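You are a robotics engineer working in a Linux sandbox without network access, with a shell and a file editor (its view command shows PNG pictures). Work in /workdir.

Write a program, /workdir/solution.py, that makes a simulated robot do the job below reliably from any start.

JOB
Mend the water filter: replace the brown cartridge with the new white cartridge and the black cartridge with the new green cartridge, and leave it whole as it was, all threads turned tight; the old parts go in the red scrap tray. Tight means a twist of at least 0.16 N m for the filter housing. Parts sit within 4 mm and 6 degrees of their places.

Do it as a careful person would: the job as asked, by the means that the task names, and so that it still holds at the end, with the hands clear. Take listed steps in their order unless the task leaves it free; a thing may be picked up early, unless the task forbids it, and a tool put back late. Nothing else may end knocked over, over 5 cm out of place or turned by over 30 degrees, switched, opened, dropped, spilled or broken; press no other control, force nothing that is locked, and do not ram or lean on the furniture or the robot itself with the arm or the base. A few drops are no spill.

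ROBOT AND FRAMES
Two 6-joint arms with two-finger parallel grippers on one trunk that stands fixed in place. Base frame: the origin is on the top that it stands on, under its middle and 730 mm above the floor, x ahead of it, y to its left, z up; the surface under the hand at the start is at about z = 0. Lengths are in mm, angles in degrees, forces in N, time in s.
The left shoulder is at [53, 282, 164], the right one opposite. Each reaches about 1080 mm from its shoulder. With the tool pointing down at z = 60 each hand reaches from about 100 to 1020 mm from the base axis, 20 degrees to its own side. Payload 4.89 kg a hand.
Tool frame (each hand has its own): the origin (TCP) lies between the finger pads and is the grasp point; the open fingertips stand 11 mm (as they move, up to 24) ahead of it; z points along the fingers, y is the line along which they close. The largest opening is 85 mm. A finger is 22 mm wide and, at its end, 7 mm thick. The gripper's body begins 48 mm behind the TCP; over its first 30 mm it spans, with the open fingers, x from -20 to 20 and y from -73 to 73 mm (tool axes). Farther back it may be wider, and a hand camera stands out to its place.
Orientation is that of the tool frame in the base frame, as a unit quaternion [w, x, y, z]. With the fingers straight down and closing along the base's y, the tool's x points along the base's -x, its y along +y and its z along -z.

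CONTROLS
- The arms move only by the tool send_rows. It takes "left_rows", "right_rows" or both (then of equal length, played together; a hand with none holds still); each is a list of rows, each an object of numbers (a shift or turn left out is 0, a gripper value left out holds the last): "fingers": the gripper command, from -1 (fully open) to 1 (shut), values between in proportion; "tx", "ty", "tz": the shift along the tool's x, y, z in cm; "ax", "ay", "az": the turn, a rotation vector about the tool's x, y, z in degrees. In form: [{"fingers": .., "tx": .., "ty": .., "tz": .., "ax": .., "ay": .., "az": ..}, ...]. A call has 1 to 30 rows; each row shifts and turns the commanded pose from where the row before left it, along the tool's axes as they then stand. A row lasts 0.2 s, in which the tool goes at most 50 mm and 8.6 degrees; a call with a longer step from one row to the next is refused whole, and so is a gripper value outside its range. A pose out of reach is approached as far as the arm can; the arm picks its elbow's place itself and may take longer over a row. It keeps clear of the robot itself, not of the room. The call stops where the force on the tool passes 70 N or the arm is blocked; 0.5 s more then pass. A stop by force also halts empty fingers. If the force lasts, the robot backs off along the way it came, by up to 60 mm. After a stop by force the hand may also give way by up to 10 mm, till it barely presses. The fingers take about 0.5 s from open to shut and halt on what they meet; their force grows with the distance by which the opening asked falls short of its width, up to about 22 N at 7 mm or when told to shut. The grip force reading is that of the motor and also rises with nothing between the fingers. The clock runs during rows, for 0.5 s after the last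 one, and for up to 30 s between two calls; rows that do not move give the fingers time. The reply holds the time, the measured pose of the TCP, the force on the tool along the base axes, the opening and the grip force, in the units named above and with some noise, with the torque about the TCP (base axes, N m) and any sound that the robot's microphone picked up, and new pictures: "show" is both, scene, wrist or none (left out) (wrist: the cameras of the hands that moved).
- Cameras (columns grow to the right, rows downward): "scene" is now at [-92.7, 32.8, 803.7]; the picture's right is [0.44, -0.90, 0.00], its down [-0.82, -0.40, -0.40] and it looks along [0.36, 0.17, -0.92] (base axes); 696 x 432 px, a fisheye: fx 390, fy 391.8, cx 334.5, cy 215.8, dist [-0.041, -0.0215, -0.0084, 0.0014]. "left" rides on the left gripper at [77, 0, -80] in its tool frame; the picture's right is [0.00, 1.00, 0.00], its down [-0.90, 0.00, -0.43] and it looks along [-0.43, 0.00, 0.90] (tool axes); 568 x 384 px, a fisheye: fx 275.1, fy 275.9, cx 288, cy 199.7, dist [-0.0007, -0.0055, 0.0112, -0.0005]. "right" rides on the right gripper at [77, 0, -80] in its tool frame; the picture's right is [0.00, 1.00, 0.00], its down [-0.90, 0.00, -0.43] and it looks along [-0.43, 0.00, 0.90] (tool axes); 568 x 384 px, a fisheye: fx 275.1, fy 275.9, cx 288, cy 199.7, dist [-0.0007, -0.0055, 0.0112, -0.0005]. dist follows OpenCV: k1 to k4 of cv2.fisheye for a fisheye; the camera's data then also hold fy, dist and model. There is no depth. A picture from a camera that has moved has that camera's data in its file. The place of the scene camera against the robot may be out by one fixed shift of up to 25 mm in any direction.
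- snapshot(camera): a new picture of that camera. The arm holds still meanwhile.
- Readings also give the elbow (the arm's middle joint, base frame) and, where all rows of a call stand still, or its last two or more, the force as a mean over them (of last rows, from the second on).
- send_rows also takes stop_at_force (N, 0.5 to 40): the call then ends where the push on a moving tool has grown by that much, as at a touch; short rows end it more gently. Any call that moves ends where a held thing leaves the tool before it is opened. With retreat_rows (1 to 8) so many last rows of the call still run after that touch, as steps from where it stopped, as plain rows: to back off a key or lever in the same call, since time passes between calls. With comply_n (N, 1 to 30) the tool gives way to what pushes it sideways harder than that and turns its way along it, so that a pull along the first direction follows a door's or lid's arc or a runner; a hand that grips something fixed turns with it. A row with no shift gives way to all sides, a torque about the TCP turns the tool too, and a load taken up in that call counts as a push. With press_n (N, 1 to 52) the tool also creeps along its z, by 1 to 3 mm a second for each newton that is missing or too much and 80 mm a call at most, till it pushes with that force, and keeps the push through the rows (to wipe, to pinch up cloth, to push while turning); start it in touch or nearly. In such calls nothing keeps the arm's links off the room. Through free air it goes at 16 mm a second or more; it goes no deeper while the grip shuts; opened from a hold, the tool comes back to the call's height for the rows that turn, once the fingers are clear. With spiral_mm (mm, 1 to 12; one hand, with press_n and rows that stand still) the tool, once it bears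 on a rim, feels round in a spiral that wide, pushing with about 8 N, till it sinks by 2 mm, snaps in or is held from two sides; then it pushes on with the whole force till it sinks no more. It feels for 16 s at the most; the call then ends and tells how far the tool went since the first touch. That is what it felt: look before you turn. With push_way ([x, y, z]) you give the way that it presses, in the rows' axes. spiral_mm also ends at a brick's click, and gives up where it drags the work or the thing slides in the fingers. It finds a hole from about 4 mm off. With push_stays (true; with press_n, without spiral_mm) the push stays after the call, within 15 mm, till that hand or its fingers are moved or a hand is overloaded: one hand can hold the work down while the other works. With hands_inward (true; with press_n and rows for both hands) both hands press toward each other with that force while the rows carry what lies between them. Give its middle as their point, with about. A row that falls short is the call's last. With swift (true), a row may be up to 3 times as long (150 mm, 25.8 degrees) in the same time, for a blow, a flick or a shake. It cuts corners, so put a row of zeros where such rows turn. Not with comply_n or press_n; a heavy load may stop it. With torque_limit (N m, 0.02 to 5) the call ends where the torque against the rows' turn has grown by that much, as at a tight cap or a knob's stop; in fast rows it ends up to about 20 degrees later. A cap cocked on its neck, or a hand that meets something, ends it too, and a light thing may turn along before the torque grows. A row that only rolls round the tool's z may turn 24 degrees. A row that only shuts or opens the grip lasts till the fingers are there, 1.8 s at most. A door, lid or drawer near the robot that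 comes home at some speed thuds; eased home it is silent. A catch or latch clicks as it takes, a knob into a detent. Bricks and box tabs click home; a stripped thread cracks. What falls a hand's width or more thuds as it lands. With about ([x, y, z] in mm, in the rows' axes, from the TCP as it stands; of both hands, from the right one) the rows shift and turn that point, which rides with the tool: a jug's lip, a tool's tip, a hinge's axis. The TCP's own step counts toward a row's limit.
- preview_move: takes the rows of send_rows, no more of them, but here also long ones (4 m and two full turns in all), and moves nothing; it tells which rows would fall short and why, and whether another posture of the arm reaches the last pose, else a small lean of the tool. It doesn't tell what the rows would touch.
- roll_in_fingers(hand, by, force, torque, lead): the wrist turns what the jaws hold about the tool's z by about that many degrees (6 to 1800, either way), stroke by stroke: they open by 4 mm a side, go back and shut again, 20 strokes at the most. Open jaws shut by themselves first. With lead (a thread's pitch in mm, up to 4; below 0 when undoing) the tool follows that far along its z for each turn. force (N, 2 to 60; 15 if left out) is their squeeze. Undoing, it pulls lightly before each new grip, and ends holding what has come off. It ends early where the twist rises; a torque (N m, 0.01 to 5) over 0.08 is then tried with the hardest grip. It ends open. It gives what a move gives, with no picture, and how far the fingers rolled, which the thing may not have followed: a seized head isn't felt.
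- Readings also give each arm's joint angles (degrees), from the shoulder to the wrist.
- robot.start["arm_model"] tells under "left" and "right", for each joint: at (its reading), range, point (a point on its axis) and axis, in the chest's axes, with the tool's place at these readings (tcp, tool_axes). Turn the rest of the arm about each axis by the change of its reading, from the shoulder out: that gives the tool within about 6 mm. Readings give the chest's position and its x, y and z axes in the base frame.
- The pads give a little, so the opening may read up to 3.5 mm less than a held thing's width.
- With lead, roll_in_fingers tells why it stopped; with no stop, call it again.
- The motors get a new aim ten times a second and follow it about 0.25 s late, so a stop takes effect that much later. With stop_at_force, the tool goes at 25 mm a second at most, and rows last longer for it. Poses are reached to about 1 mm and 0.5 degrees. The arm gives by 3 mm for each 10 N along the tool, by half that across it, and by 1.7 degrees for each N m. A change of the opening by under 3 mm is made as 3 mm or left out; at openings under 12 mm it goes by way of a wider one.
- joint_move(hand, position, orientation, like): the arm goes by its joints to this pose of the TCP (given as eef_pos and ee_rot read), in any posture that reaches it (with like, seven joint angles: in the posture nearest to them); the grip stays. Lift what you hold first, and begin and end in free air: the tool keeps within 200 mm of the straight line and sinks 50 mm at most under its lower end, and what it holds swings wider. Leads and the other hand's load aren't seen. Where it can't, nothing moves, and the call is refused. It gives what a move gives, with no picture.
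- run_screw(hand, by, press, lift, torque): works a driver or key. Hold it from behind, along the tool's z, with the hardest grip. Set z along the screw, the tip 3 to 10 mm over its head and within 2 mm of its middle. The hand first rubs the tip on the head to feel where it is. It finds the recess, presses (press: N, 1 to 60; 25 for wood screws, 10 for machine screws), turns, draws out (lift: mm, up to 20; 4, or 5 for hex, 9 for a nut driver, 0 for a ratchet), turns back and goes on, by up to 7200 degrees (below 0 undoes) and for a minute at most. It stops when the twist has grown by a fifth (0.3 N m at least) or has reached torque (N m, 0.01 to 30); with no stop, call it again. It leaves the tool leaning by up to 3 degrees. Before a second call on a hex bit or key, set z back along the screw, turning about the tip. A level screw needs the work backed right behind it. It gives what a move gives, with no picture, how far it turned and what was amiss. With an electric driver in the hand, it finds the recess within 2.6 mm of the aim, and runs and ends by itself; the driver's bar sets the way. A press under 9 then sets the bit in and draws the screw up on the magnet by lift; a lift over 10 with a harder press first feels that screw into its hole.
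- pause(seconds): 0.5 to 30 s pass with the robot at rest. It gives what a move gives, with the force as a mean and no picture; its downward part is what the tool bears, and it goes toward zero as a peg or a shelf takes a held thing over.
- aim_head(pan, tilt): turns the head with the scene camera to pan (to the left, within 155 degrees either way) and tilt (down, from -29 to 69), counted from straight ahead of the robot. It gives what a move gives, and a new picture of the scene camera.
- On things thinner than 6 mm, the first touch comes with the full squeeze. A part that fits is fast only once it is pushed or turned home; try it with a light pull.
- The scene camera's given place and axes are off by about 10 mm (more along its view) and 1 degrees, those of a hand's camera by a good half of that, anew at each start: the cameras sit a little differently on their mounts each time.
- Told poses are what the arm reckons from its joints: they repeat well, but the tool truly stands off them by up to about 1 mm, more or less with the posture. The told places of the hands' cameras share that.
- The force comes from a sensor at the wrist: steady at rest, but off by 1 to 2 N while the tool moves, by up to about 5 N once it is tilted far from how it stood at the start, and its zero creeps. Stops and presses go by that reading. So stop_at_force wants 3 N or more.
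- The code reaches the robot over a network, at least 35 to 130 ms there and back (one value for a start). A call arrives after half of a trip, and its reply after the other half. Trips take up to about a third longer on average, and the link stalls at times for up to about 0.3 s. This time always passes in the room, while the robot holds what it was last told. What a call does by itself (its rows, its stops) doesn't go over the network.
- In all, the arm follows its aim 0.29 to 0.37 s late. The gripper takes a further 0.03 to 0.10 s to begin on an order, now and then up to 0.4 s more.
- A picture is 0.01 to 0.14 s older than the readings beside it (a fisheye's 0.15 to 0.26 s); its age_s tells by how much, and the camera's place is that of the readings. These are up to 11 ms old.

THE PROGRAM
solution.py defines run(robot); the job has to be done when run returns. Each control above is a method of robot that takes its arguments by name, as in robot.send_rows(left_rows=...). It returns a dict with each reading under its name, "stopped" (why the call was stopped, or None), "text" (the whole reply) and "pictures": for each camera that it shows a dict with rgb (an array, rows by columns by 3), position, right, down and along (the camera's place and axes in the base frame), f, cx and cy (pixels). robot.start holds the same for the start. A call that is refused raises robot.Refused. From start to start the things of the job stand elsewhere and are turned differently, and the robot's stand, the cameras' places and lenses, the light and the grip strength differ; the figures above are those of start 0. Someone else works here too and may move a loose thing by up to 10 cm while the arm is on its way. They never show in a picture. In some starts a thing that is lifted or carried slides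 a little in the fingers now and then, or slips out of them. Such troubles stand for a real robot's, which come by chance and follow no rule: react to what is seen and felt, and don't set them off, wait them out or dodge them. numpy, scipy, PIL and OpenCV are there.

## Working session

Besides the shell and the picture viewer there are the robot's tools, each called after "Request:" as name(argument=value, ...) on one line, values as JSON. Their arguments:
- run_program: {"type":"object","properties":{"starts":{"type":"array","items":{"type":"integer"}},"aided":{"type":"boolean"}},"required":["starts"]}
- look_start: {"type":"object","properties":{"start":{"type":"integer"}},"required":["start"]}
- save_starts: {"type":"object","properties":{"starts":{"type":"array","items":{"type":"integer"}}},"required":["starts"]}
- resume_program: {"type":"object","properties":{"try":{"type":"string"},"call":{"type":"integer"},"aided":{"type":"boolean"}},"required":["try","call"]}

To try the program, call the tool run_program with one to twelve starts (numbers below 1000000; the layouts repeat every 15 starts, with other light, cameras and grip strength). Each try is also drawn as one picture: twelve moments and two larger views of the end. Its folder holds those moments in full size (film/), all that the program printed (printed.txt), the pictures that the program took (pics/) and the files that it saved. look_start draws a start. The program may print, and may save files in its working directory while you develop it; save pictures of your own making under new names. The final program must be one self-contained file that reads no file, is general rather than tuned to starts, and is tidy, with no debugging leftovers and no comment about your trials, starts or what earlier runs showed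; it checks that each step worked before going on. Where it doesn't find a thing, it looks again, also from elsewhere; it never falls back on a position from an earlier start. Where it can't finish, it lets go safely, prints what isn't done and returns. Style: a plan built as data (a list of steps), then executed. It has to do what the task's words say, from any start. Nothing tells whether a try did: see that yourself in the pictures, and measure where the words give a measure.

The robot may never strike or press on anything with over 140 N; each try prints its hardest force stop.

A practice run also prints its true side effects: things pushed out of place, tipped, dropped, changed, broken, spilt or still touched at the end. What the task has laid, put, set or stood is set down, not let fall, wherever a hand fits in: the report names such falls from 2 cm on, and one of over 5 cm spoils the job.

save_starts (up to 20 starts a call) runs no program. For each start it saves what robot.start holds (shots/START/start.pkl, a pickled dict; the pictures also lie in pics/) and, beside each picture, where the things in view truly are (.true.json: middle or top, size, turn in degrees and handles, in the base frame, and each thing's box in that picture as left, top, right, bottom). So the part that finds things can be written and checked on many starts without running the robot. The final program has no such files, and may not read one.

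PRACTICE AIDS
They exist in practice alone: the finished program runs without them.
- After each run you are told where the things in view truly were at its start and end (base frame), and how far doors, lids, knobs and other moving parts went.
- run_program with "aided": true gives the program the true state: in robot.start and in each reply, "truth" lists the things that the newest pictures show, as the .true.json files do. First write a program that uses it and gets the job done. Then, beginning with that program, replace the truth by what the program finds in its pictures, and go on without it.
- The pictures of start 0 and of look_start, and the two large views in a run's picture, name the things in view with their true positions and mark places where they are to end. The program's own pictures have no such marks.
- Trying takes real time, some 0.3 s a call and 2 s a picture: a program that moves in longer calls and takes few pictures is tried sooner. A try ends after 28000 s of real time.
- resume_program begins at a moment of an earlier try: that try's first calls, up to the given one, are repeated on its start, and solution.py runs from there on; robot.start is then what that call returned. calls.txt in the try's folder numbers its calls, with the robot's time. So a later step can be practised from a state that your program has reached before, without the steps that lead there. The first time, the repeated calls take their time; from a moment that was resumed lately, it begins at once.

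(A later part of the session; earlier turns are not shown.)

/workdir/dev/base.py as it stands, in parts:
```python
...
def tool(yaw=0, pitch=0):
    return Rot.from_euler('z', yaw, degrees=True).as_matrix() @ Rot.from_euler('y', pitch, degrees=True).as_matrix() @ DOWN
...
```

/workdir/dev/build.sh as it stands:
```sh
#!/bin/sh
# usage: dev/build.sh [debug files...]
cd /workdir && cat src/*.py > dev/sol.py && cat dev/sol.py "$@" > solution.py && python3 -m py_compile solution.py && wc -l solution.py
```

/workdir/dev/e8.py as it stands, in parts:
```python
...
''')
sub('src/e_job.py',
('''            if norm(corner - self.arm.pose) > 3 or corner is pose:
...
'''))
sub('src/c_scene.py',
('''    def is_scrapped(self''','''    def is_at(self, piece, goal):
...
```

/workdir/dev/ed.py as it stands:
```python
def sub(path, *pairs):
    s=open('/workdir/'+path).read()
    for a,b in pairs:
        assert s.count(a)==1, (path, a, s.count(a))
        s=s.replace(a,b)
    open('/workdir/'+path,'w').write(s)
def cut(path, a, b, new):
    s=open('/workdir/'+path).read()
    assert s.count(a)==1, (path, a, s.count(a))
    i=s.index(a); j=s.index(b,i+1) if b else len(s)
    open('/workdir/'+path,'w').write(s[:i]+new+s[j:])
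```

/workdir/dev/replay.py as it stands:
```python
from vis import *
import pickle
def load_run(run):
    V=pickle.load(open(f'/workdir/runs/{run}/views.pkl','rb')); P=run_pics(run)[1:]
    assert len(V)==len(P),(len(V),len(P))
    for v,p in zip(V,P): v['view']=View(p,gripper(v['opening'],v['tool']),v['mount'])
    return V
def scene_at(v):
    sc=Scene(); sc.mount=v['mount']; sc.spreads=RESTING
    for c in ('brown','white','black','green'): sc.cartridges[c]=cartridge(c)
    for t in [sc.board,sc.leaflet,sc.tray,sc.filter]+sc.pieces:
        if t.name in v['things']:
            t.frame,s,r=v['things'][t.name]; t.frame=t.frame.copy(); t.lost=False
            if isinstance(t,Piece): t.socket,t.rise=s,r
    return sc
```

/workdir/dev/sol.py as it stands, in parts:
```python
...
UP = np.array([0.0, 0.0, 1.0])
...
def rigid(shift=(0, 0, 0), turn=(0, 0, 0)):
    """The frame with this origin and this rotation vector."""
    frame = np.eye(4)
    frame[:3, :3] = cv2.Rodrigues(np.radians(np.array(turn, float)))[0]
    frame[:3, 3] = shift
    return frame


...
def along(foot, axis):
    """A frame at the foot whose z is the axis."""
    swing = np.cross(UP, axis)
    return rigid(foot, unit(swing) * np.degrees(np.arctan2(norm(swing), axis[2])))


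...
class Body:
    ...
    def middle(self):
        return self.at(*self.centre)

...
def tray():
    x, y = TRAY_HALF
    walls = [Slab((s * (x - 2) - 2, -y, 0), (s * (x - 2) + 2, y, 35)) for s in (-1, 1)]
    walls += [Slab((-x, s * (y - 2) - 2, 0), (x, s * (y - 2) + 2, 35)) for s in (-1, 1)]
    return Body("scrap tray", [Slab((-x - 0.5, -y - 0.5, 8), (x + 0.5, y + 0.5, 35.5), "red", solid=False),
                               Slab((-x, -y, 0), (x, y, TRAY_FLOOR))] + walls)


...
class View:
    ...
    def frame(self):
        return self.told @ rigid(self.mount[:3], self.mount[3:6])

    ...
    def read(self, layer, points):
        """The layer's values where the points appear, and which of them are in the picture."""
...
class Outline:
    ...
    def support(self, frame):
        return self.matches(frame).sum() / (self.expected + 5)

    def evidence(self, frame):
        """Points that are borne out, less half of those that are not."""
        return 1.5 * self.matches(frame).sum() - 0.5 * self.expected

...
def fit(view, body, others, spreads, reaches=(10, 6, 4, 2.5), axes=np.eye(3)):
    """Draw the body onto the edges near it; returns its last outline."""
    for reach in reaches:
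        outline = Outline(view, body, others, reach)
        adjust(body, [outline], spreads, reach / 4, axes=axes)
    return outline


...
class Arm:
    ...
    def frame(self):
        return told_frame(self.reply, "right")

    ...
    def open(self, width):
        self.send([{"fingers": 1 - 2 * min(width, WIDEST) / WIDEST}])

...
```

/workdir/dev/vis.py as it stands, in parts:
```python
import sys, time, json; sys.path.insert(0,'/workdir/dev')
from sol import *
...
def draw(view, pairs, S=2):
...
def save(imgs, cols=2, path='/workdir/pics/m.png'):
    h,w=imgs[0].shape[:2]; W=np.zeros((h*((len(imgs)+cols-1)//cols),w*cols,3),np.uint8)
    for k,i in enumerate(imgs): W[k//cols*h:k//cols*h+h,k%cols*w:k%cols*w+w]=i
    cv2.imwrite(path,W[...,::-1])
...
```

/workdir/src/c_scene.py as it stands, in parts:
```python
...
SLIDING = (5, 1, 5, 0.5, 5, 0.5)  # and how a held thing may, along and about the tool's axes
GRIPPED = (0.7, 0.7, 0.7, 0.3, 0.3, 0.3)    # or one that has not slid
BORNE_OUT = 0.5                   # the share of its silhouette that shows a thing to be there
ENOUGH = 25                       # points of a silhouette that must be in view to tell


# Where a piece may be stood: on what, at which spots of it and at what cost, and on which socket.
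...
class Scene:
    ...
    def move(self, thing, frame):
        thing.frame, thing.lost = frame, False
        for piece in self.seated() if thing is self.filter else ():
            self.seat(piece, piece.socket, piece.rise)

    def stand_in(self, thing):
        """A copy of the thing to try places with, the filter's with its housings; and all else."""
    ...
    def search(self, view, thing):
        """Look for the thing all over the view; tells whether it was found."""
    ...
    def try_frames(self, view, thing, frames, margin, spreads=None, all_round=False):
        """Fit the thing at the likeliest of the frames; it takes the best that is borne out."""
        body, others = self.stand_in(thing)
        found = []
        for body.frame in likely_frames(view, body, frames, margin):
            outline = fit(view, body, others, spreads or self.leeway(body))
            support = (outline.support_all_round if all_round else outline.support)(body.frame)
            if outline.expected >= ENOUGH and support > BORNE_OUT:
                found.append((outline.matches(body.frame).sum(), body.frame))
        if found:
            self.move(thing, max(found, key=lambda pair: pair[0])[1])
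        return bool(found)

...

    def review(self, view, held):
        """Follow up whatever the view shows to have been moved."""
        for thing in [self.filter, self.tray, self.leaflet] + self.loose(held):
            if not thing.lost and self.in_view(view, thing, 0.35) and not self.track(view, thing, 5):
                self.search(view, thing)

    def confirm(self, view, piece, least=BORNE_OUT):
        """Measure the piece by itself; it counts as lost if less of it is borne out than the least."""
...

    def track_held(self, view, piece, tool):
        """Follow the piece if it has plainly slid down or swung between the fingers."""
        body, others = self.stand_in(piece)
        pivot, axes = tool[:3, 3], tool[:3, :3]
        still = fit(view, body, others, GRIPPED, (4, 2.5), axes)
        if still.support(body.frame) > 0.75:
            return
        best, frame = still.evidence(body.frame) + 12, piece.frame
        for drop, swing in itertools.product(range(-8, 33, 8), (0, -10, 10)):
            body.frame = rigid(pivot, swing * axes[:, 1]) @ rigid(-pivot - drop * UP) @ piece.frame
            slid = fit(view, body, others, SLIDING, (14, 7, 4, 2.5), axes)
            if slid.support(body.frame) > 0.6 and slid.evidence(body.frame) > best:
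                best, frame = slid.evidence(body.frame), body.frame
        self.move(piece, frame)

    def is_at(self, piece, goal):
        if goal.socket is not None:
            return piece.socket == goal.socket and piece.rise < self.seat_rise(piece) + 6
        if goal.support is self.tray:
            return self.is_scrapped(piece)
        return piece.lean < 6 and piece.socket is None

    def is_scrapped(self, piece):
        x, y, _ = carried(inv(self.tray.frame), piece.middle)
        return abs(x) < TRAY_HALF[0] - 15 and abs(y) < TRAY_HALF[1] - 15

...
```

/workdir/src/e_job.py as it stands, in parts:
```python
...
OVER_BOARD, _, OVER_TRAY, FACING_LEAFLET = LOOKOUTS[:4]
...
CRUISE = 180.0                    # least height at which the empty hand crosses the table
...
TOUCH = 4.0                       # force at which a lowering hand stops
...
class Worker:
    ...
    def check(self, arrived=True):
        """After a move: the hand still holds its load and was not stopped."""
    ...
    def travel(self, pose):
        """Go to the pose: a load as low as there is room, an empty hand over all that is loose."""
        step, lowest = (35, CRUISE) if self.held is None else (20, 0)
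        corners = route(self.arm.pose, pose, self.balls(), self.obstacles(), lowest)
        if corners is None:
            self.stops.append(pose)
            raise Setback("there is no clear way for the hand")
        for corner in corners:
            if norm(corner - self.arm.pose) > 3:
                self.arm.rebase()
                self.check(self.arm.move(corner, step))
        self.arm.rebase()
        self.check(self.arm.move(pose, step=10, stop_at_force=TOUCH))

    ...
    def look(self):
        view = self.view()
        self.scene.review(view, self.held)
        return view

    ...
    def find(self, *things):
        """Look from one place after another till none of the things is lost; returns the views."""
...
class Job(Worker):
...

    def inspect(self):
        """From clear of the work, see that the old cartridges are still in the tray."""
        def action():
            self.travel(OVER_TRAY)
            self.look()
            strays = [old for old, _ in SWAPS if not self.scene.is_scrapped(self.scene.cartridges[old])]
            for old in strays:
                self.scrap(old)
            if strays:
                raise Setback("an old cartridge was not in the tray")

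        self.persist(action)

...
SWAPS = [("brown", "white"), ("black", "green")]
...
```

View /workdir/pics/m.png

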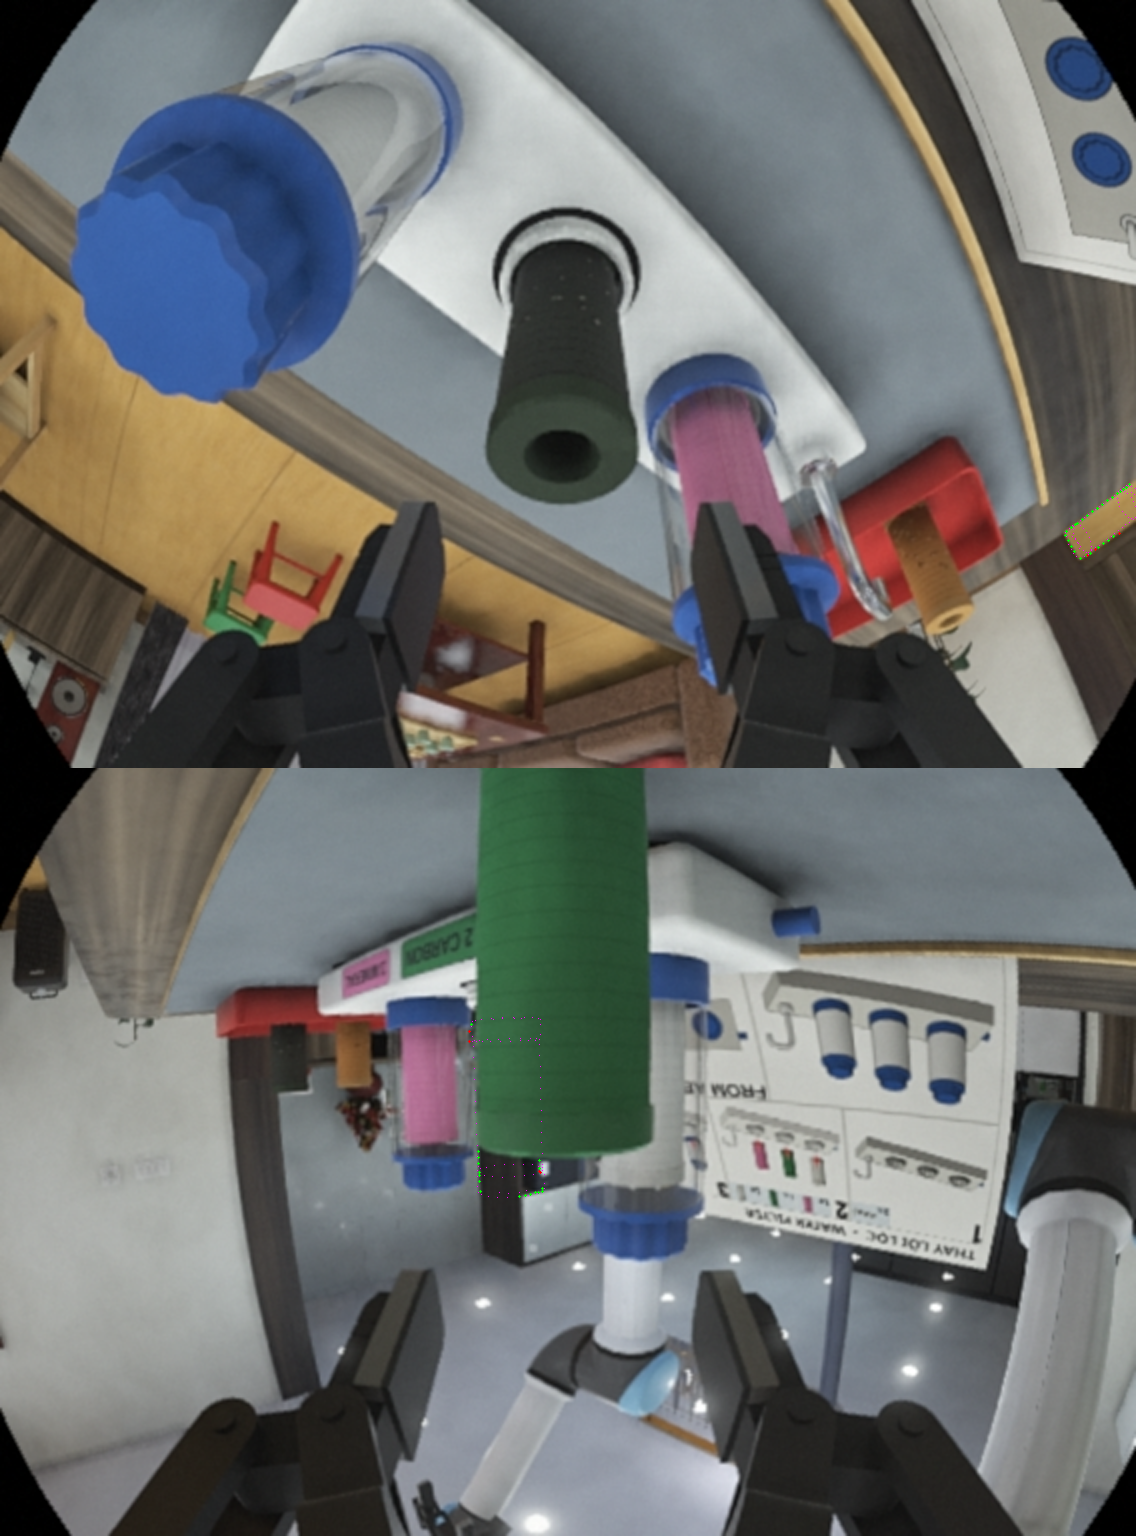

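```bash
cd /workdir && python3 - <<'E'
import sys; sys.path.insert(0,'/workdir/dev')
from ed import *
sub('src/c_scene.py',('''        """Fit the thing at the likeliest of the frames; it takes the best that is borne out."""
        body, others = self.stand_in(thing)
''','''        """Fit the thing at the likeliest of the frames; it takes the best that is borne out."""
        if not thing.lost:
            frames = frames[norm(frames[:, :2, 3] - thing.frame[:2, 3], axis=1) < NEARBY]
        body, others = self.stand_in(thing)
'''),('''ENOUGH = 25                       # points of a silhouette that must be in view to tell
''','''ENOUGH = 25                       # points of a silhouette that must be in view to tell
NEARBY = 150.0                    # how far from its place a thing that is not lost is looked for
'''))
cut('src/e_job.py','    def inspect(self):','            for old in strays','''    def inspect(self):
        """From clear of the work, see that the old cartridges are still in the tray."""
        def action():
            self.travel(OVER_TRAY)
            view = self.look()
            pieces = {old: self.scene.cartridges[old] for old, _ in SWAPS}
            self.find(*(piece for piece in pieces.values() if not self.scene.confirm(view, piece)))
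            strays = [old for old, piece in pieces.items() if not self.scene.is_scrapped(piece)]
''')
E
grep -n -B14 -A6 "hand was stopped" runs/032_start44/log.txt | sed 's/  */ /g' | cut -c1-190 | head -30; echo; grep -n -B28 -A2 "set_down Setback the housing 2 did not" runs/032_start44/log.txt | sed 's/  */ /g; s/{[^}]*}//' | cut -c1-190
```

```text
115- confirm housing 1 True n71 s0.51 [ 380.6 -116. 41. ] d [ 0.2 -0.5 0.1] err [ 1.6 -1. 1. ] tilt 90 lean 89.9 rise -7.1
116- GRIP housing 1 58
117- > t139.9 1 [369.7 -83.9 44.6 -71.6 -44.7] F [-2.8 1.5 0. ] T -0.090 w 55.7 
118- LIFT housing 1
119- > t141.4 4 [369.7 -84. 72.1 -71.3 -44.7] F [ 0. 1.5 -1.5] T -0.050 w 55.7 
120- > t142.6 picture [369.7 -84. 72. -71.3 -44.7]
121- track_held housing 1 None n83 s0.03 (still n58 s0.21) [ 380.7 -116. 68.4] d [0. 0. 0.] err [ 0.7 -1. 0.4] tilt 90 lean 90.0 rise -7.1
122- SET_DOWN housing 1 Goal
123- TRAVEL [ 407.5 -307.9 136.8 45. 45.2]
124- > t145.9 6 [369.6 -84.4 172.4 -71.3 -44.7] F [ 0. 1. -1.5] T -0.030 w 55.7 
125- > t147.6 5 [ 278.5 -117.9 172.6 -54. -31.6] F [ 0.6 1.4 -1.6] T -0.080 w 55.7 
126- > t151.0 13 [ 278.3 -263.4 172.1 21.6 27.1] F [ 0.7 -0.5 -0.6] T -0.040 w 55.7 
127- > t153.2 7 [ 407.1 -308. 171.3 44.8 44.9] F [-0.4 -0.7 -0.3] T -0.020 w 55.7 
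128- > t155.5 4 {'stop_at_force': 4.0} [ 406.4 -308.5 139.2 45. 45. ] F [ 0.8 -0.7 -0.4] T -0.090 w 55.7 stopped in row 4 : touch 
129: !! travel Setback the hand was stopped on its way
130: !! set_down Setback the hand was stopped on its way
131- BACK_OFF
132- FIND
133- LIFT housing 1
134- > t158.3 4 [ 407.1 -308.1 167.3 45. 45. ] F [-0.5 -0.6 -1.1] T -0.030 w 55.7 
135- > t159.4 picture [ 407.1 -308.1 167.2 45. 45. ]
136- track_held housing 1 None n60 s0.78 (still n58 s0.30) [ 404.5 -310.3 133.3] d [0. 0. 0.] err [ 0.5 0.7 -0.7] tilt 1 lean 1.5 rise -7.1

651- > t776.3 1 [ 404.7 -307.7 144.8 -60. 0. ] F [ 0.3 0.7 -0.3] T 0.010 w 42.7 
652- LIFT housing 2
653- > t777.9 4 [ 404.4 -307.6 172.5 -60. 0. ] F [-0.2 0.9 -1.7] T -0.020 w 42.7 
654- > t779.1 picture [ 404.4 -307.6 172.6 -60. 0. ]
655- track_held housing 2 None n82 s0.85 (still n81 s0.73) [ 404.3 -307.7 102.8] d [0. 0. 0.] err [ 0.3 0.3 -0.2] tilt 1 lean 0.0 rise -36.0
656- SET_DOWN housing 2 Goal
657- TRAVEL [475.1 -65.6 303.8 -60. 0. ]
658- > t780.7 3 [ 369.7 -271.5 192.3 -60. 0. ] F [ 0.4 0.6 -1.7] T 0.000 w 42.7 
659- > t783.2 9 [ 368.9 -114.6 277.7 -60. 0. ] F [ 0.1 1.1 -1.4] T -0.010 w 42.7 
660- > t785.2 6 [475.2 -66.4 304.2 -60. 0. ] F [ 0.1 1.3 -0.9] T 0.000 w 42.7 
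661- > t786.2 1  [475.2 -66.5 304.4 -60. 0. ] F [-0.5 1. -1.2] T -0.020 w 42.7 
662- > t787.4 picture [475.3 -66.5 304.4 -60. 0. ]
663- track_held housing 2 None n88 s0.08 (still n72 s0.71) [475.2 -66.6 234.6] d [0. 0. 0.] err [ 0.2 0.4 -0.4] tilt 1 lean 0.0 rise -36.0
664- track filter True n149 s0.85 [474.7 -65. 12. ] d [-0.3 0.6 0. ] err [1. 0.] tilt 0 yaw 90.0 yaw -0.9
665- > t796.9 17  [475.4 -64.2 207. -60. 0. ] F [ 0.1 1.1 -0.5] T -0.010 w 42.7 
666- > t798.1 picture [475.4 -64.2 207.2 -60. 0. ]
667- track_held housing 2 None n95 s0.04 (still n78 s0.42) [482.6 -76.1 142.5] d [ 7.4 -11.8 5.1] err [ 7.6 -11.1 4.5] tilt 1 lean 18.8 rise -36.0
668- track filter True n182 s0.87 [474.9 -65.6 12. ] d [ 0.2 -0.6 0. ] err [ 1.2 -0.6] tilt 0 yaw 90.0 yaw -0.9
669- > t800.5 3 [479.4 -73.6 203.3 -60.4 18.4] F [ 0.2 -2.8 -0.5] T 0.020 w 42.5 
670- LOWER [478.5 -72.5 184.7 -60. 18.8] 3.5 ((2.5, 0), (-2.5, 0), (0, 2.5), (0, -2.5))
671- > t803.2 5  [478.5 -71.8 193.6 -60. 18.9] F [ 0.5 -1.1 0.9] T 0.030 w 42.5 stopped in row 5 : touch 
672- > t806.5 3  [480.7 -72.1 193.6 -60. 19. ] F [-0.3 -0.7 0.9] T 0.010 w 42.5 stopped in row 3 : touch 
673- > t808.6 1 [476. -71.8 197.4 -60. 18.7] F [ 2.2 -2. -1. ] T 0.020 w 42.5 
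674- > t810.0 3  [475.7 -71.3 193.3 -60. 18.7] F [ 0.5 -0.2 0.6] T 0.030 w 42.5 stopped in row 3 : touch 
675- > t811.9 1 [477.9 -69.3 196.9 -59.9 18.2] F [ 0.3 -2.7 -1.5] T 0.020 w 42.5 
676- > t813.4 3  [478.1 -69.3 193.4 -59.9 18.4] F [-0.5 -1.9 0.7] T 0.030 w 42.5 stopped in row 3 : touch 
677- > t816.8 3  [478.2 -73.5 193.2 -60. 18.7] F [0. 0.4 0.3] T 0.000 w 42.5 stopped in row 3 : touch 
678- > t820.3 14 [477.9 -71.4 300. -60. 18.7] F [ 0.7 -0.4 -1.1] T 0.010 w 42.5 
679: !! set_down Setback the housing 2 did not go right down
680- BACK_OFF
681- FIND
```

```bash
cd /workdir && for r in 026 027 028 029 030 032; do echo "$r: $(cat runs/${r}_*/log.txt | grep -c 'track_held') looks"; grep -H "track_held" runs/${r}_*/log.txt | grep -v "d \[-\?0\. -\?0\. -\?0\.\]" | grep -v "d \[ *-\?0\. *-\?0\. *-\?0\.\]" | sed 's/runs\///; s/\/log.txt: */ /; s/  */ /g; s/track_held//; s/None//' | cut -c1-170; done; cd dev; python3 - <<'E'
from replay import *
V=load_run('032_start44')
k=[k for k,v in enumerate(V) if abs(v['t']-798.1)<0.1][0]
ims=[]
sc=scene_at(V[k]); h=sc.housings[1]; b,o=sc.stand_in(h); ims.append(draw(V[k]['view'],[(b,o)],S=2))
ih=inv(V[k-1]['tool'])@V[k-1]['things']['housing 2'][0]; h.frame=V[k]['tool']@ih; b,o=sc.stand_in(h); ims.append(draw(V[k]['view'],[(b,o)],S=2))
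ims=[i[:600,250:900] for i in ims]
save(ims,cols=2)
E
```

```text
026: 170 looks
026_start103  brown cartridge  n126 s0.52 (still n94 s0.40) [474.3 -55.9 131.7] d [ -0.1 -0.7 -13.8] lean 0.2 rise 0.3
026_start104  brown cartridge  n94 s0.53 (still n84 s0.47) [459.5 255.2 85.6] d [ 0.5 -0.1 -6.4] lean 0.5 rise -0.1
026_start105  white cartridge  n103 s0.92 (still n81 s0.40) [ 591.3 -331.7 63.2] d [ -0. -0.9 -24.2] lean 0.7 rise -36.0
026_start105  housing 2  n112 s0.07 (still n84 s0.39) [ 543.3 -262.6 96.7] d [ 0.5 0.2 -5.9] lean 0.2 rise 9.4
026_start105  housing 2  n86 s0.10 (still n70 s0.33) [476.7 34.9 227.9] d [ 0.8 0.3 -6.3] lean 0.4 rise -36.0
026_start109  green cartridge  n117 s0.07 (still n69 s0.16) [661.2 -95.7 52.5] d [0.3 1.7 5.5] lean 96.9 rise -29.0
027: 148 looks
027_start62  housing 1  n132 s0.15 (still n96 s0.29) [355.4 -96.4 101. ] d [-0.1 1.5 -0.5] err [ 0.4 1.6 -0. ] tilt 86 lean 83.8 rise -8.7
027_start62  white cartridge  n126 s0.08 (still n116 s0.33) [357.6 -31.4 59. ] d [ 0.8 -0.6 0.1] err [ 0.6 -0.4 1. ] tilt 90 lean 89.7 rise -17.1
027_start64  housing 1  n100 s0.03 (still n82 s0.17) [ 472.6 -156.7 135.2] d [-1.2 -1.4 -1.6] err [-0.4 -1.7 -0.8] tilt 0 lean 1.5 rise -36.0
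027_start64  housing 2  n100 s0.18 (still n70 s0.53) [ 286.3 -203.8 67.5] d [ 1. 0.4 -4.7] err [ 1.3 -1.8 2.5] tilt 104 lean 102.9 rise 13.1
027_start64  green cartridge  n114 s0.85 (still n85 s0.07) [ 605.7 -253.2 60.2] d [ -1.3 -0.1 -27.7] err [-0.3 -1.2 0.2] tilt 0 lean 0.4 rise -36.0
027_start65  green cartridge  n112 s0.40 (still n76 s0.31) [471.9 35.2 140.9] d [-1.2 0.3 -2.8] err [-1.1 0.2 -0.1] tilt 1 lean 0.8 rise -36.0
027_start69  housing 1  n93 s0.57 (still n52 s0.04) [ 400.5 -257.3 41.9] d [ -1.2 1.8 -27.9] err [1.5 0.7 1.9] tilt 90 lean 88.2 rise 4.7
027_start69  brown cartridge  n122 s0.13 (still n71 s0.22) [312.3 42. 66.4] d [-2.8 0.3 -0.8] err [0.3 1. 0.4] tilt 102 lean 101.3 rise 1.1
027_start69  green cartridge  n112 s0.44 (still n79 s0.20) [473.9 -14.9 137.7] d [-0.5 -1. -6.6] err [-1.1 0.1 0.7] tilt 0 lean 0.6 rise -36.0
028: 217 looks
028_start111  black cartridge  n80 s0.44 (still n50 s0.53) [479.9 -75.4 165.1] d [ 6.2 -10.7 20.8] lean 5.1 rise 0.2
028_start111  black cartridge  n117 s0.16 (still n103 s0.13) [502.3 260. 77.5] d [-12.3 1. -15.2] lean 5.5 rise 0.2
028_start117  green cartridge  n110 s0.48 (still n80 s0.05) [379.7 95.4 74.2] d [ -0.4 1.3 -13.4] lean 0.5 rise -36.0
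028_start119  housing 2  n86 s0.05 (still n68 s0.33) [474.7 -66.4 228.1] d [ 0.8 -0.6 -5. ] lean 0.2 rise -36.0
029: 183 looks
029_start72  housing 1  n95 s0.05 (still n69 s0.42) [474.7 -54.6 136.8] d [ 0.2 1.9 -0.9] err [ 0.7 1.4 -1.2] tilt 0 lean 1.5 rise -36.0
029_start72  green cartridge  n88 s0.42 (still n75 s0.39) [375.2 89. 91.5] d [0.2 0.6 4.2] err [-0.8 -1. 2.5] tilt 5 lean 5.5 rise -36.0
029_start74  brown cartridge  n86 s0.59 (still n74 s0.38) [375.1 14.2 63.7] d [ 0.7 -1. -23.8] err [0.1 0.2 0.7] tilt 1 lean 1.1 rise -36.0
029_start74  housing 2  n102 s0.05 (still n82 s0.49) [ 405.2 -308.5 97.2] d [ 0.2 -0.1 -4.6] err [ 0.2 -0.5 -0.8] tilt 0 lean 0.4 rise 9.3
029_start84  black cartridge  n108 s0.33 (still n106 s0.10) [575.6 24.4 57.7] d [-1. 3.3 -1.6] err [-0.4 2.4 -0.3] tilt 90 lean 91.1 rise -16.0
030: 78 looks
030_start85  housing 1  n80 s0.05 (still n84 s0.38) [386.4 11.5 97.2] d [-1.9 -0.1 -6.8] err [-1.6 0.5 -0.8] tilt 0 lean 1.7 rise -36.0
030_start87  housing 1  n66 s0.03 (still n92 s0.01) [ 405.3 -236.3 104.6] d [-0. 0.1 1.7] err [ 0.3 0.7 -0.4] tilt 0 lean 1.7 rise -6.9
030_start87  white cartridge  n59 s0.17 (still n42 s0.13) [ 553.4 -195.2 92.8] d [-0.7 2.2 6. ] err [-0.6 0.8 8.8] tilt 180 lean 2.3 rise -15.8
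030_start90  white cartridge  n128 s0.08 (still n113 s0.16) [ 395. -122.1 59.8] d [1.4 3.2 0.6] err [ 1. -0.1 1.8] tilt 90 lean 89.2 rise -18.1
032: 153 looks
032_start44  housing 2  n95 s0.04 (still n78 s0.42) [482.6 -76.1 142.5] d [ 7.4 -11.8 5.1] err [ 7.6 -11.1 4.5] tilt 1 lean 18.8 rise -36.0
032_start44  housing 2  n61 s0.12 (still n64 s0.14) [475.2 -62.6 259.1] d [ 0.4 1.2 -3.1] err [0.2 0.4 0.1] tilt 3 lean 3.5 rise -36.0
```

View /workdir/pics/m.png

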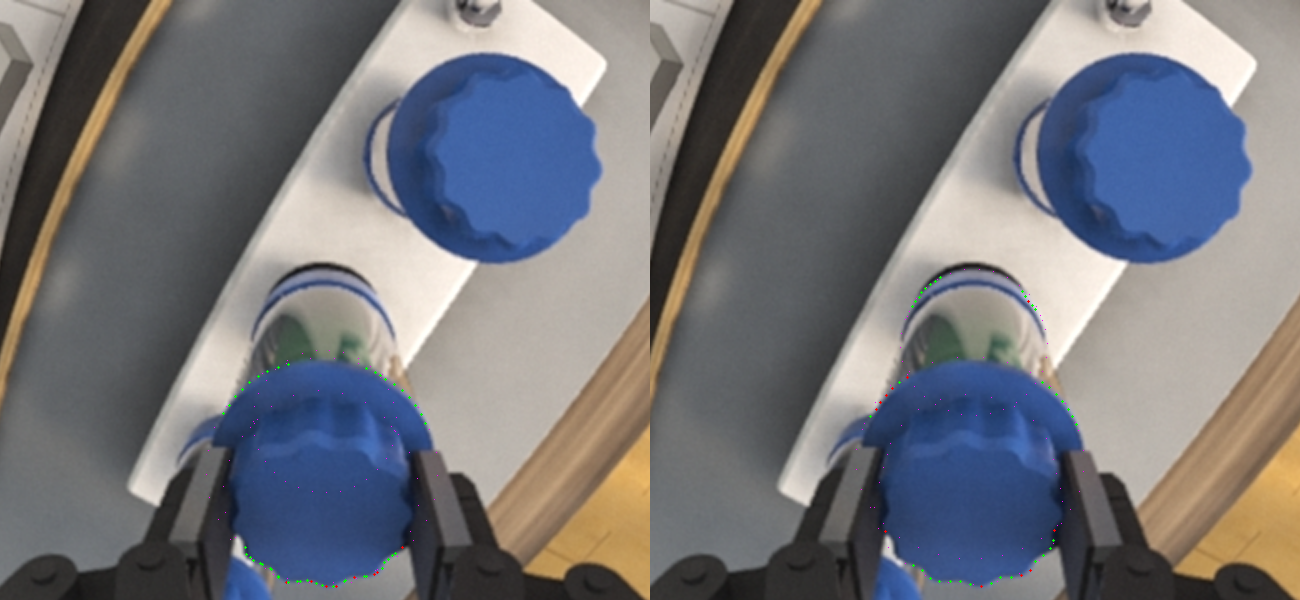

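```bash
cd /workdir && python3 - <<'E'
import sys; sys.path.insert(0,'/workdir/dev')
from ed import *
cut('src/c_scene.py','    def track_held','    def is_at','''    def track_held(self, view, piece, tool):
        """Follow the piece if it has plainly slid in the fingers; a swing or a rise must be plainer."""
        body, others = self.stand_in(piece)
        pivot, axes = tool[:3, 3], tool[:3, :3]
        still = fit(view, body, others, GRIPPED, (4, 2.5), axes)
        if still.support(body.frame) > 0.75:
            return
        best, frame = still.evidence(body.frame) + 12, piece.frame
        for drop, swing in itertools.product(range(-8, 33, 8), (0, -10, 10)):
            body.frame = rigid(pivot, swing * axes[:, 1]) @ rigid(-pivot - drop * UP) @ piece.frame
            slid = fit(view, body, others, SLIDING, (14, 7, 4, 2.5), axes)
            doubt = 1.5 * np.degrees(norm(body.axis - piece.axis)) + max(body.middle[2] - piece.middle[2], 0)
            if slid.support(body.frame) > 0.6 and slid.evidence(body.frame) - doubt > best:
                best, frame = slid.evidence(body.frame) - doubt, body.frame
        self.move(piece, frame)

''')
E
dev/build.sh; cat > dev/t_held2.py <<'E'
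"""replay every held view whose tracker once claimed a slide, or whose still fit was poor"""
from replay import *
import glob,re,os
for run in sorted(sum((glob.glob(f'/workdir/runs/{r}_*') for r in sys.argv[1:]),[])):
    L=open(run+'/log.txt').read().split('\n'); todo=[]
    for a,b in zip(L,L[1:]):
        m=re.search(r'track_held .*still n(\d+) s([\d.]+)\) \[(.*?)\] d \[(.*?)\]',b); t=re.search(r't([\d.]+) picture',a)
        if m and t and (float(m[2])<0.55 or norm(np.array(m[4].split(),float))>0): todo.append((float(t[1]),np.array(m[4].split(),float),float(m[2])))
    if not todo: continue
    try: V=load_run(os.path.basename(run))
    except AssertionError: print('skip',run); continue
    for t,d,s0 in todo:
        k=int(np.argmin([abs(v['t']-t) for v in V])); v=V[k]
        if not v['held']: continue
        sc=scene_at(v); p=[x for x in sc.pieces if x.name==v['held']][0]; f=p.frame.copy()
        if norm(d)>0:
            u=V[k-1]
            if u['held']==v['held']: p.frame=v['tool']@inv(u['tool'])@u['things'][p.name][0]
            else:
                m=p.middle-d; ax=u['things'][p.name][0][:3,2] if p.fallen else UP; p.frame=along(m-ax*p.length/2,ax)
        m0,a0=p.middle,p.axis; sc.track_held(v['view'],p,v['tool']); d2=p.middle-m0
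        if norm(d)>0 or norm(d2)>0:
            n='filter housing' if p in sc.housings else p.name
            T=[x['centre'] for x in v['truth'] or [] if x['name']==n]; tr=min(T,key=lambda c:norm(c-m0))-m0 if T else ''
            print(os.path.basename(run),p.name[:9],s0,'was',d,'now',d2.round(1),'swing %.0f'%np.degrees(norm(p.axis-a0)),'true',tr if isinstance(tr,str) else tr.round(),flush=True)
E
cd dev; python3 t_held2.py 026 027 028 > /tmp/a.txt 2>&1 & python3 t_held2.py 029 030 032 > /tmp/b.txt 2>&1; wait; cat /tmp/a.txt /tmp/b.txt | sed 's/  */ /g'
```

```text
1761 solution.py
026_start103 brown car 0.4 was [ -0.1 -0.7 -13.8] now [ -0.1 -0.7 -13.8] swing 0 true 
026_start104 brown car 0.47 was [ 0.5 -0.1 -6.4] now [ 0.5 -0.1 -6.4] swing 0 true 
026_start105 white car 0.4 was [ -0. -0.9 -24.2] now [ 0. -0.9 -24.2] swing 1 true 
026_start105 housing 2 0.39 was [ 0.5 0.2 -5.9] now [ 0.5 0.2 -5.9] swing 0 true 
026_start105 housing 2 0.33 was [ 0.8 0.3 -6.3] now [ 0.8 0.3 -6.3] swing 0 true 
026_start109 green car 0.16 was [0.3 1.7 5.5] now [0.4 1.5 5.2] swing 6 true 
027_start62 housing 1 0.29 was [-0.1 1.5 -0.5] now [-0.1 1.5 -0.5] swing 1 true [-1. -0. -0.]
027_start62 white car 0.33 was [ 0.8 -0.6 0.1] now [ 0.8 -0.6 0.1] swing 2 true [ 0. -0. -1.]
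027_start64 housing 1 0.17 was [-1.2 -1.4 -1.6] now [-1.2 -1.4 -1.6] swing 2 true [-1. 0. -1.]
027_start64 housing 2 0.53 was [ 1. 0.4 -4.7] now [0. 0. 0.] swing 0 true [-0. 2. -7.]
027_start64 green car 0.07 was [ -1.3 -0.1 -27.7] now [ -1.3 -0.1 -27.7] swing 0 true [ -1. 1. -28.]
027_start65 green car 0.31 was [-1.2 0.3 -2.8] now [-1.2 0.3 -2.8] swing 1 true [-0. 0. -3.]
027_start69 housing 1 0.04 was [ -1.2 1.8 -27.9] now [ -1.2 1.8 -27.9] swing 2 true [ -3. 1. -30.]
027_start69 brown car 0.22 was [-2.8 0.3 -0.8] now [-2.9 0.3 -1. ] swing 1 true [-3. -1. -1.]
027_start69 green car 0.2 was [-0.5 -1. -6.6] now [-0.5 -1. -6.6] swing 0 true [ 1. -1. -7.]
028_start111 black car 0.53 was [ 6.2 -10.7 20.8] now [0. 0. 0.] swing 0 true 
028_start111 black car 0.13 was [-12.3 1. -15.2] now [-12.3 1. -15.2] swing 6 true 
028_start117 green car 0.05 was [ -0.4 1.3 -13.4] now [ -0.4 1.3 -13.4] swing 1 true 
028_start119 housing 2 0.33 was [ 0.8 -0.6 -5. ] now [ 0.8 -0.6 -5. ] swing 0 true 
029_start72 housing 1 0.42 was [ 0.2 1.9 -0.9] now [ 0.2 1.8 -0.9] swing 1 true [-0. 1. 0.]
029_start72 green car 0.39 was [0.2 0.6 4.2] now [0.2 0.6 4.1] swing 5 true [1. 2. 2.]
029_start74 brown car 0.38 was [ 0.7 -1. -23.8] now [ 0.7 -1. -23.8] swing 1 true [ 1. -1. -24.]
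029_start74 housing 2 0.49 was [ 0.2 -0.1 -4.6] now [ 0.2 -0.1 -4.6] swing 0 true [ 0. 0. -4.]
029_start84 black car 0.1 was [-1. 3.3 -1.6] now [-1. 3.3 -1.6] swing 1 true [-1. 1. -1.]
030_start85 housing 1 0.38 was [-1.9 -0.1 -6.8] now [-1.9 -0.1 -6.8] swing 1 true [-0. -1. -6.]
030_start87 housing 1 0.01 was [-0. 0.1 1.7] now [-0. 0.1 1.7] swing 2 true [-0. -1. 2.]
030_start87 white car 0.13 was [-0.7 2.2 6. ] now [0. 0. 0.] swing 0 true [-0. 1. -3.]
030_start90 white car 0.16 was [1.4 3.2 0.6] now [1.4 3.2 0.6] swing 2 true [ 0. 3. -1.]
032_start44 housing 2 0.42 was [ 7.4 -11.8 5.1] now [0. 0. 0.] swing 0 true [-0. -1. 1.]
032_start44 housing 2 0.14 was [ 0.4 1.2 -3.1] now [ 0.4 1.2 -3.1] swing 4 true [ 0. 1. -3.]
```

```bash
cd /workdir && python3 - <<'E'
import sys; sys.path.insert(0,'/workdir/dev')
from ed import *
sub('src/c_scene.py',('''    def review(self, view, held):''','''    def disturbed(self):
        """Whether a piece has strayed or fallen, so that its true place is in doubt."""
        return any(piece.lost or piece.fallen for piece in self.pieces if piece.frame is not None)

    def review(self, view, held):'''))
sub('src/e_job.py',('''        step, lowest = (35, CRUISE) if self.held is None else (20, 0)
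''','''        step, lowest = (35, CRUISE) if self.held is None else (20, 0)
        guard = {"stop_at_force": 3 * TOUCH} if self.held is None and self.scene.disturbed() else {}
'''),('''self.check(self.arm.move(corner, step))''','''self.check(self.arm.move(corner, step, **guard))'''))
E
dev/build.sh dev/debug.py dev/x_lay.py
```

```text
1890 solution.py
```

Request:
run_program(starts=[85,86,87,90,91], aided=true)

```text
start 85: the program ran to its end; ended at 720 s after 317 calls; force stops 0; side effects: none; picture: runs/033_start85/film.png
truly, at the start (base frame, mm): white cartridge middle [435.0, -245.0, 60.0], turned 93.0 degrees; green cartridge middle [438.0, -183.0, 60.0], turned -15.0 degrees; pink cartridge middle [475.0, 125.0, 96.0], turned 90.0 degrees; filter housing middle [475.0, -55.0, 111.0], turned 90.0 degrees; filter housing middle [475.0, 35.0, 111.0], turned 90.0 degrees; filter housing middle [475.0, 125.0, 111.0], turned 90.0 degrees; brown cartridge middle [475.0, -55.0, 96.0], turned 90.0 degrees; black cartridge middle [475.0, 35.0, 96.0], turned 90.0 degrees; purifier scrap top [475.0, 370.0, 16.0], turned 90.0 degrees; water filter base middle [475.0, 56.0, 75.0], turned 90.0 degrees; red scrap tray middle [475.0, 370.0, 30.0], turned 90.0 degrees; grey board middle [475.0, 55.0, 10.0], turned 90.0 degrees; filter leaflet middle [174.0, -16.0, 133.0], turned 85.0 degrees
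truly, at the end (base frame, mm): white cartridge middle [391.0, -295.0, 60.0], turned -135.0 degrees; green cartridge middle [438.0, -183.0, 60.0], turned -15.0 degrees; pink cartridge middle [475.0, 125.0, 96.0], turned 90.0 degrees; filter housing middle [543.0, -237.0, 75.0], turned -56.0 degrees; filter housing middle [475.0, 35.0, 111.0], turned 90.0 degrees; filter housing middle [475.0, 125.0, 111.0], turned 90.0 degrees; brown cartridge middle [475.0, -55.0, 96.0], turned 90.0 degrees; black cartridge middle [475.0, 35.0, 96.0], turned 90.0 degrees; purifier scrap top [475.0, 370.0, 16.0], turned 90.0 degrees; filter leaflet middle [165.0, -14.0, 133.0], turned 85.0 degrees; water filter base middle [475.0, 56.0, 75.0], turned 90.0 degrees; grey board middle [475.0, 55.0, 10.0], turned 90.0 degrees
Trying again: there was no room to take the housing 1
Trying again: there was no room to take the housing 1
recovered housing 1 [ 85. -48.   0.] 1
Trying again: there was no room to take the white cartridge
recovered white cartridge [-77. 152.   0.] -1
Trying again: there was no room to take the housing 1
Trying again: there was no room to take the housing 1
Trying again: the housing 1 is not where it was
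Trying again: the housing 1 is not where it was
recovered housing 1 [ 82. -62.   0.] 1
The filter is mended.

start 86: the program ran to its end; ended at 711 s after 325 calls; force stops 0; side effects: none; picture: runs/033_start86/film.png
truly, at the start (base frame, mm): white cartridge middle [608.0, -323.0, 60.0], turned 166.0 degrees; green cartridge middle [462.0, -192.0, 60.0], turned 125.0 degrees; pink cartridge middle [475.0, 125.0, 96.0], turned 90.0 degrees; filter housing middle [475.0, -55.0, 111.0], turned 90.0 degrees; filter housing middle [475.0, 35.0, 111.0], turned 90.0 degrees; filter housing middle [475.0, 125.0, 111.0], turned 90.0 degrees; brown cartridge middle [475.0, -55.0, 96.0], turned 90.0 degrees; black cartridge middle [475.0, 35.0, 96.0], turned 90.0 degrees; purifier scrap top [475.0, 370.0, 16.0], turned 90.0 degrees; red scrap tray middle [475.0, 370.0, 30.0], turned 90.0 degrees; water filter base middle [475.0, 56.0, 75.0], turned 90.0 degrees; grey board middle [475.0, 55.0, 10.0], turned 90.0 degrees
truly, at the end (base frame, mm): white cartridge middle [549.0, -298.0, 60.0], turned 147.0 degrees; green cartridge middle [462.0, -192.0, 60.0], turned 125.0 degrees; pink cartridge middle [475.0, 125.0, 96.0], turned 90.0 degrees; filter housing middle [375.0, -261.0, 75.0], turned -79.0 degrees; filter housing middle [475.0, 35.0, 111.0], turned 90.0 degrees; filter housing middle [475.0, 125.0, 111.0], turned 90.0 degrees; brown cartridge middle [475.0, -55.0, 96.0], turned 90.0 degrees; black cartridge middle [475.0, 35.0, 96.0], turned 90.0 degrees; purifier scrap top [475.0, 370.0, 16.0], turned 90.0 degrees; filter leaflet middle [184.0, -29.0, 133.0], turned 87.0 degrees; water filter base middle [475.0, 56.0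, 75.0], turned 90.0 degrees; grey board middle [475.0, 55.0, 10.0], turned 90.0 degrees
Trying again: there was no room to take the housing 1
recovered housing 1 [  88. -117.    0.] 1
Trying again: the white cartridge slipped out of the fingers
recovered white cartridge [  74. -136.    0.] 1
Trying again: there was no room to take the housing 1
Trying again: there was no room to take the housing 1
Trying again: there was no room to take the housing 1
recovered housing 1 [-83. -61.   0.] 1
The filter is mended.

start 87: the program ran to its end; ended at 714 s after 318 calls; force stops 0; side effects: none; picture: runs/033_start87/film.png
truly, at the start (base frame, mm): white cartridge middle [514.0, -208.0, 60.0], turned 58.0 degrees; green cartridge middle [379.0, 93.0, 60.0], turned -61.0 degrees; pink cartridge middle [475.0, 125.0, 96.0], turned 90.0 degrees; filter housing middle [475.0, -55.0, 111.0], turned 90.0 degrees; filter housing middle [475.0, 35.0, 111.0], turned 90.0 degrees; filter housing middle [475.0, 125.0, 111.0], turned 90.0 degrees; brown cartridge middle [475.0, -55.0, 96.0], turned 90.0 degrees; black cartridge middle [475.0, 35.0, 96.0], turned 90.0 degrees; purifier scrap top [475.0, 370.0, 16.0], turned 90.0 degrees; red scrap tray middle [475.0, 370.0, 30.0], turned 90.0 degrees; water filter base middle [475.0, 56.0, 75.0], turned 90.0 degrees; grey board middle [475.0, 55.0, 10.0], turned 90.0 degrees; filter leaflet middle [184.0, -51.0, 133.0], turned 94.0 degrees
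truly, at the end (base frame, mm): white cartridge middle [553.0, -197.0, 60.0], turned 125.0 degrees; green cartridge middle [379.0, 93.0, 60.0], turned -61.0 degrees; pink cartridge middle [475.0, 125.0, 96.0], turned 90.0 degrees; filter housing middle [404.0, -212.0, 75.0], turned -113.0 degrees; filter housing middle [475.0, 35.0, 111.0], turned 90.0 degrees; filter housing middle [475.0, 125.0, 111.0], turned 90.0 degrees; brown cartridge middle [475.0, -55.0, 96.0], turned 90.0 degrees; black cartridge middle [475.0, 35.0, 96.0], turned 90.0 degrees; purifier scrap top [475.0, 370.0, 16.0], turned 90.0 degrees; filter leaflet middle [184.0, -48.0, 133.0], turned 91.0 degrees; water filter base middle [475.0, 56.0, 75.0], turned 90.0 degrees; grey board middle [475.0, 55.0, 10.0], turned 90.0 degrees
Trying again: there was no room to take the housing 1
Trying again: there was no room to take the housing 1
Trying again: there was no room to take the housing 1
recovered housing 1 [ 83. 107.   0.] -1
Trying again: the white cartridge is not where it was
Trying again: there was no room to take the white cartridge
recovered white cartridge [73. 47.  0.] -1
recovered housing 1 [ 83. -55.   0.] 1
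The filter is mended.

start 90: the program ran to its end; ended at 507 s after 279 calls; force stops 0; side effects: none; picture: runs/033_start90/film.png
truly, at the start (base frame, mm): white cartridge middle [592.0, -331.0, 60.0], turned -174.0 degrees; green cartridge middle [461.0, -173.0, 60.0], turned -120.0 degrees; pink cartridge middle [475.0, 125.0, 96.0], turned 90.0 degrees; filter housing middle [475.0, -55.0, 111.0], turned 90.0 degrees; filter housing middle [475.0, 35.0, 111.0], turned 90.0 degrees; filter housing middle [475.0, 125.0, 111.0], turned 90.0 degrees; brown cartridge middle [475.0, -55.0, 96.0], turned 90.0 degrees; black cartridge middle [475.0, 35.0, 96.0], turned 90.0 degrees; purifier scrap top [475.0, 370.0, 16.0], turned 90.0 degrees; water filter base middle [475.0, 56.0, 75.0], turned 90.0 degrees; grey board middle [475.0, 55.0, 10.0], turned 90.0 degrees; red scrap tray middle [475.0, 370.0, 30.0], turned 90.0 degrees
truly, at the end (base frame, mm): white cartridge middle [390.0, -244.0, 60.0], turned 158.0 degrees; green cartridge middle [461.0, -173.0, 60.0], turned -120.0 degrees; pink cartridge middle [475.0, 125.0, 96.0], turned 90.0 degrees; filter housing middle [540.0, -262.0, 75.0], turned -125.0 degrees; filter housing middle [475.0, 35.0, 111.0], turned 90.0 degrees; filter housing middle [475.0, 125.0, 111.0], turned 90.0 degrees; brown cartridge middle [475.0, -55.0, 96.0], turned 90.0 degrees; black cartridge middle [475.0, 35.0, 96.0], turned 90.0 degrees; purifier scrap top [475.0, 370.0, 16.0], turned 90.0 degrees; water filter base middle [475.0, 56.0, 75.0], turned 90.0 degrees; grey board middle [475.0, 55.0, 10.0], turned 90.0 degrees; lime middle [420.0, -630.0, 111.0], turned 100.0 degrees; kumquat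 middle [340.0, -630.0, 105.0], turned 87.0 degrees
recovered housing 1 [ -85. -131.    0.] 1
recovered white cartridge [-74. -36.   0.] 1
Trying again: the housing 1 slipped out of the fingers
Trying again: there was no room to take the housing 1
Trying again: there was no room to take the housing 1
recovered housing 1 [-87.  40.   0.] -1
The filter is mended.

start 91: the program ran to its end; ended at 720 s after 314 calls; force stops 0; side effects: none; picture: runs/033_start91/film.png
truly, at the start (base frame, mm): white cartridge middle [510.0, -181.0, 60.0], turned -112.0 degrees; green cartridge middle [445.0, -237.0, 60.0], turned 92.0 degrees; pink cartridge middle [475.0, 125.0, 96.0], turned 90.0 degrees; filter housing middle [475.0, -55.0, 111.0], turned 90.0 degrees; filter housing middle [475.0, 35.0, 111.0], turned 90.0 degrees; filter housing middle [475.0, 125.0, 111.0], turned 90.0 degrees; brown cartridge middle [475.0, -55.0, 96.0], turned 90.0 degrees; black cartridge middle [475.0, 35.0, 96.0], turned 90.0 degrees; purifier scrap top [475.0, 370.0, 16.0], turned 90.0 degrees; red scrap tray middle [475.0, 370.0, 30.0], turned 90.0 degrees; water filter base middle [475.0, 56.0, 75.0], turned 90.0 degrees; grey board middle [475.0, 55.0, 10.0], turned 90.0 degrees
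truly, at the end (base frame, mm): white cartridge middle [369.0, 154.0, 60.0], turned -7.0 degrees; green cartridge middle [445.0, -237.0, 60.0], turned 92.0 degrees; pink cartridge middle [475.0, 125.0, 96.0], turned 90.0 degrees; filter housing middle [374.0, -182.0, 75.0], turned 47.0 degrees; filter housing middle [475.0, 35.0, 111.0], turned 90.0 degrees; filter housing middle [475.0, 125.0, 111.0], turned 90.0 degrees; brown cartridge middle [475.0, -55.0, 96.0], turned 90.0 degrees; black cartridge middle [475.0, 35.0, 96.0], turned 90.0 degrees; purifier scrap top [475.0, 372.0, 16.0], turned 89.0 degrees; filter leaflet middle [197.0, -82.0, 133.0], turned 90.0 degrees; water filter base middle [475.0, 56.0, 75.0], turned 90.0 degrees; grey board middle [475.0, 55.0, 10.0], turned 90.0 degrees
Trying again: there was no room to take the housing 1
Trying again: there was no room to take the housing 1
Trying again: there was no room to take the housing 1
Trying again: the housing 1 does not stand where it was put
recovered housing 1 [-85. 141.   0.] -1
Trying again: there was no room to take the white cartridge
recovered white cartridge [-77.  97.   0.] -1
Trying again: there was no room to take the housing 1
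recovered housing 1 [ -82. -144.    0.] 1
The filter is mended.
```

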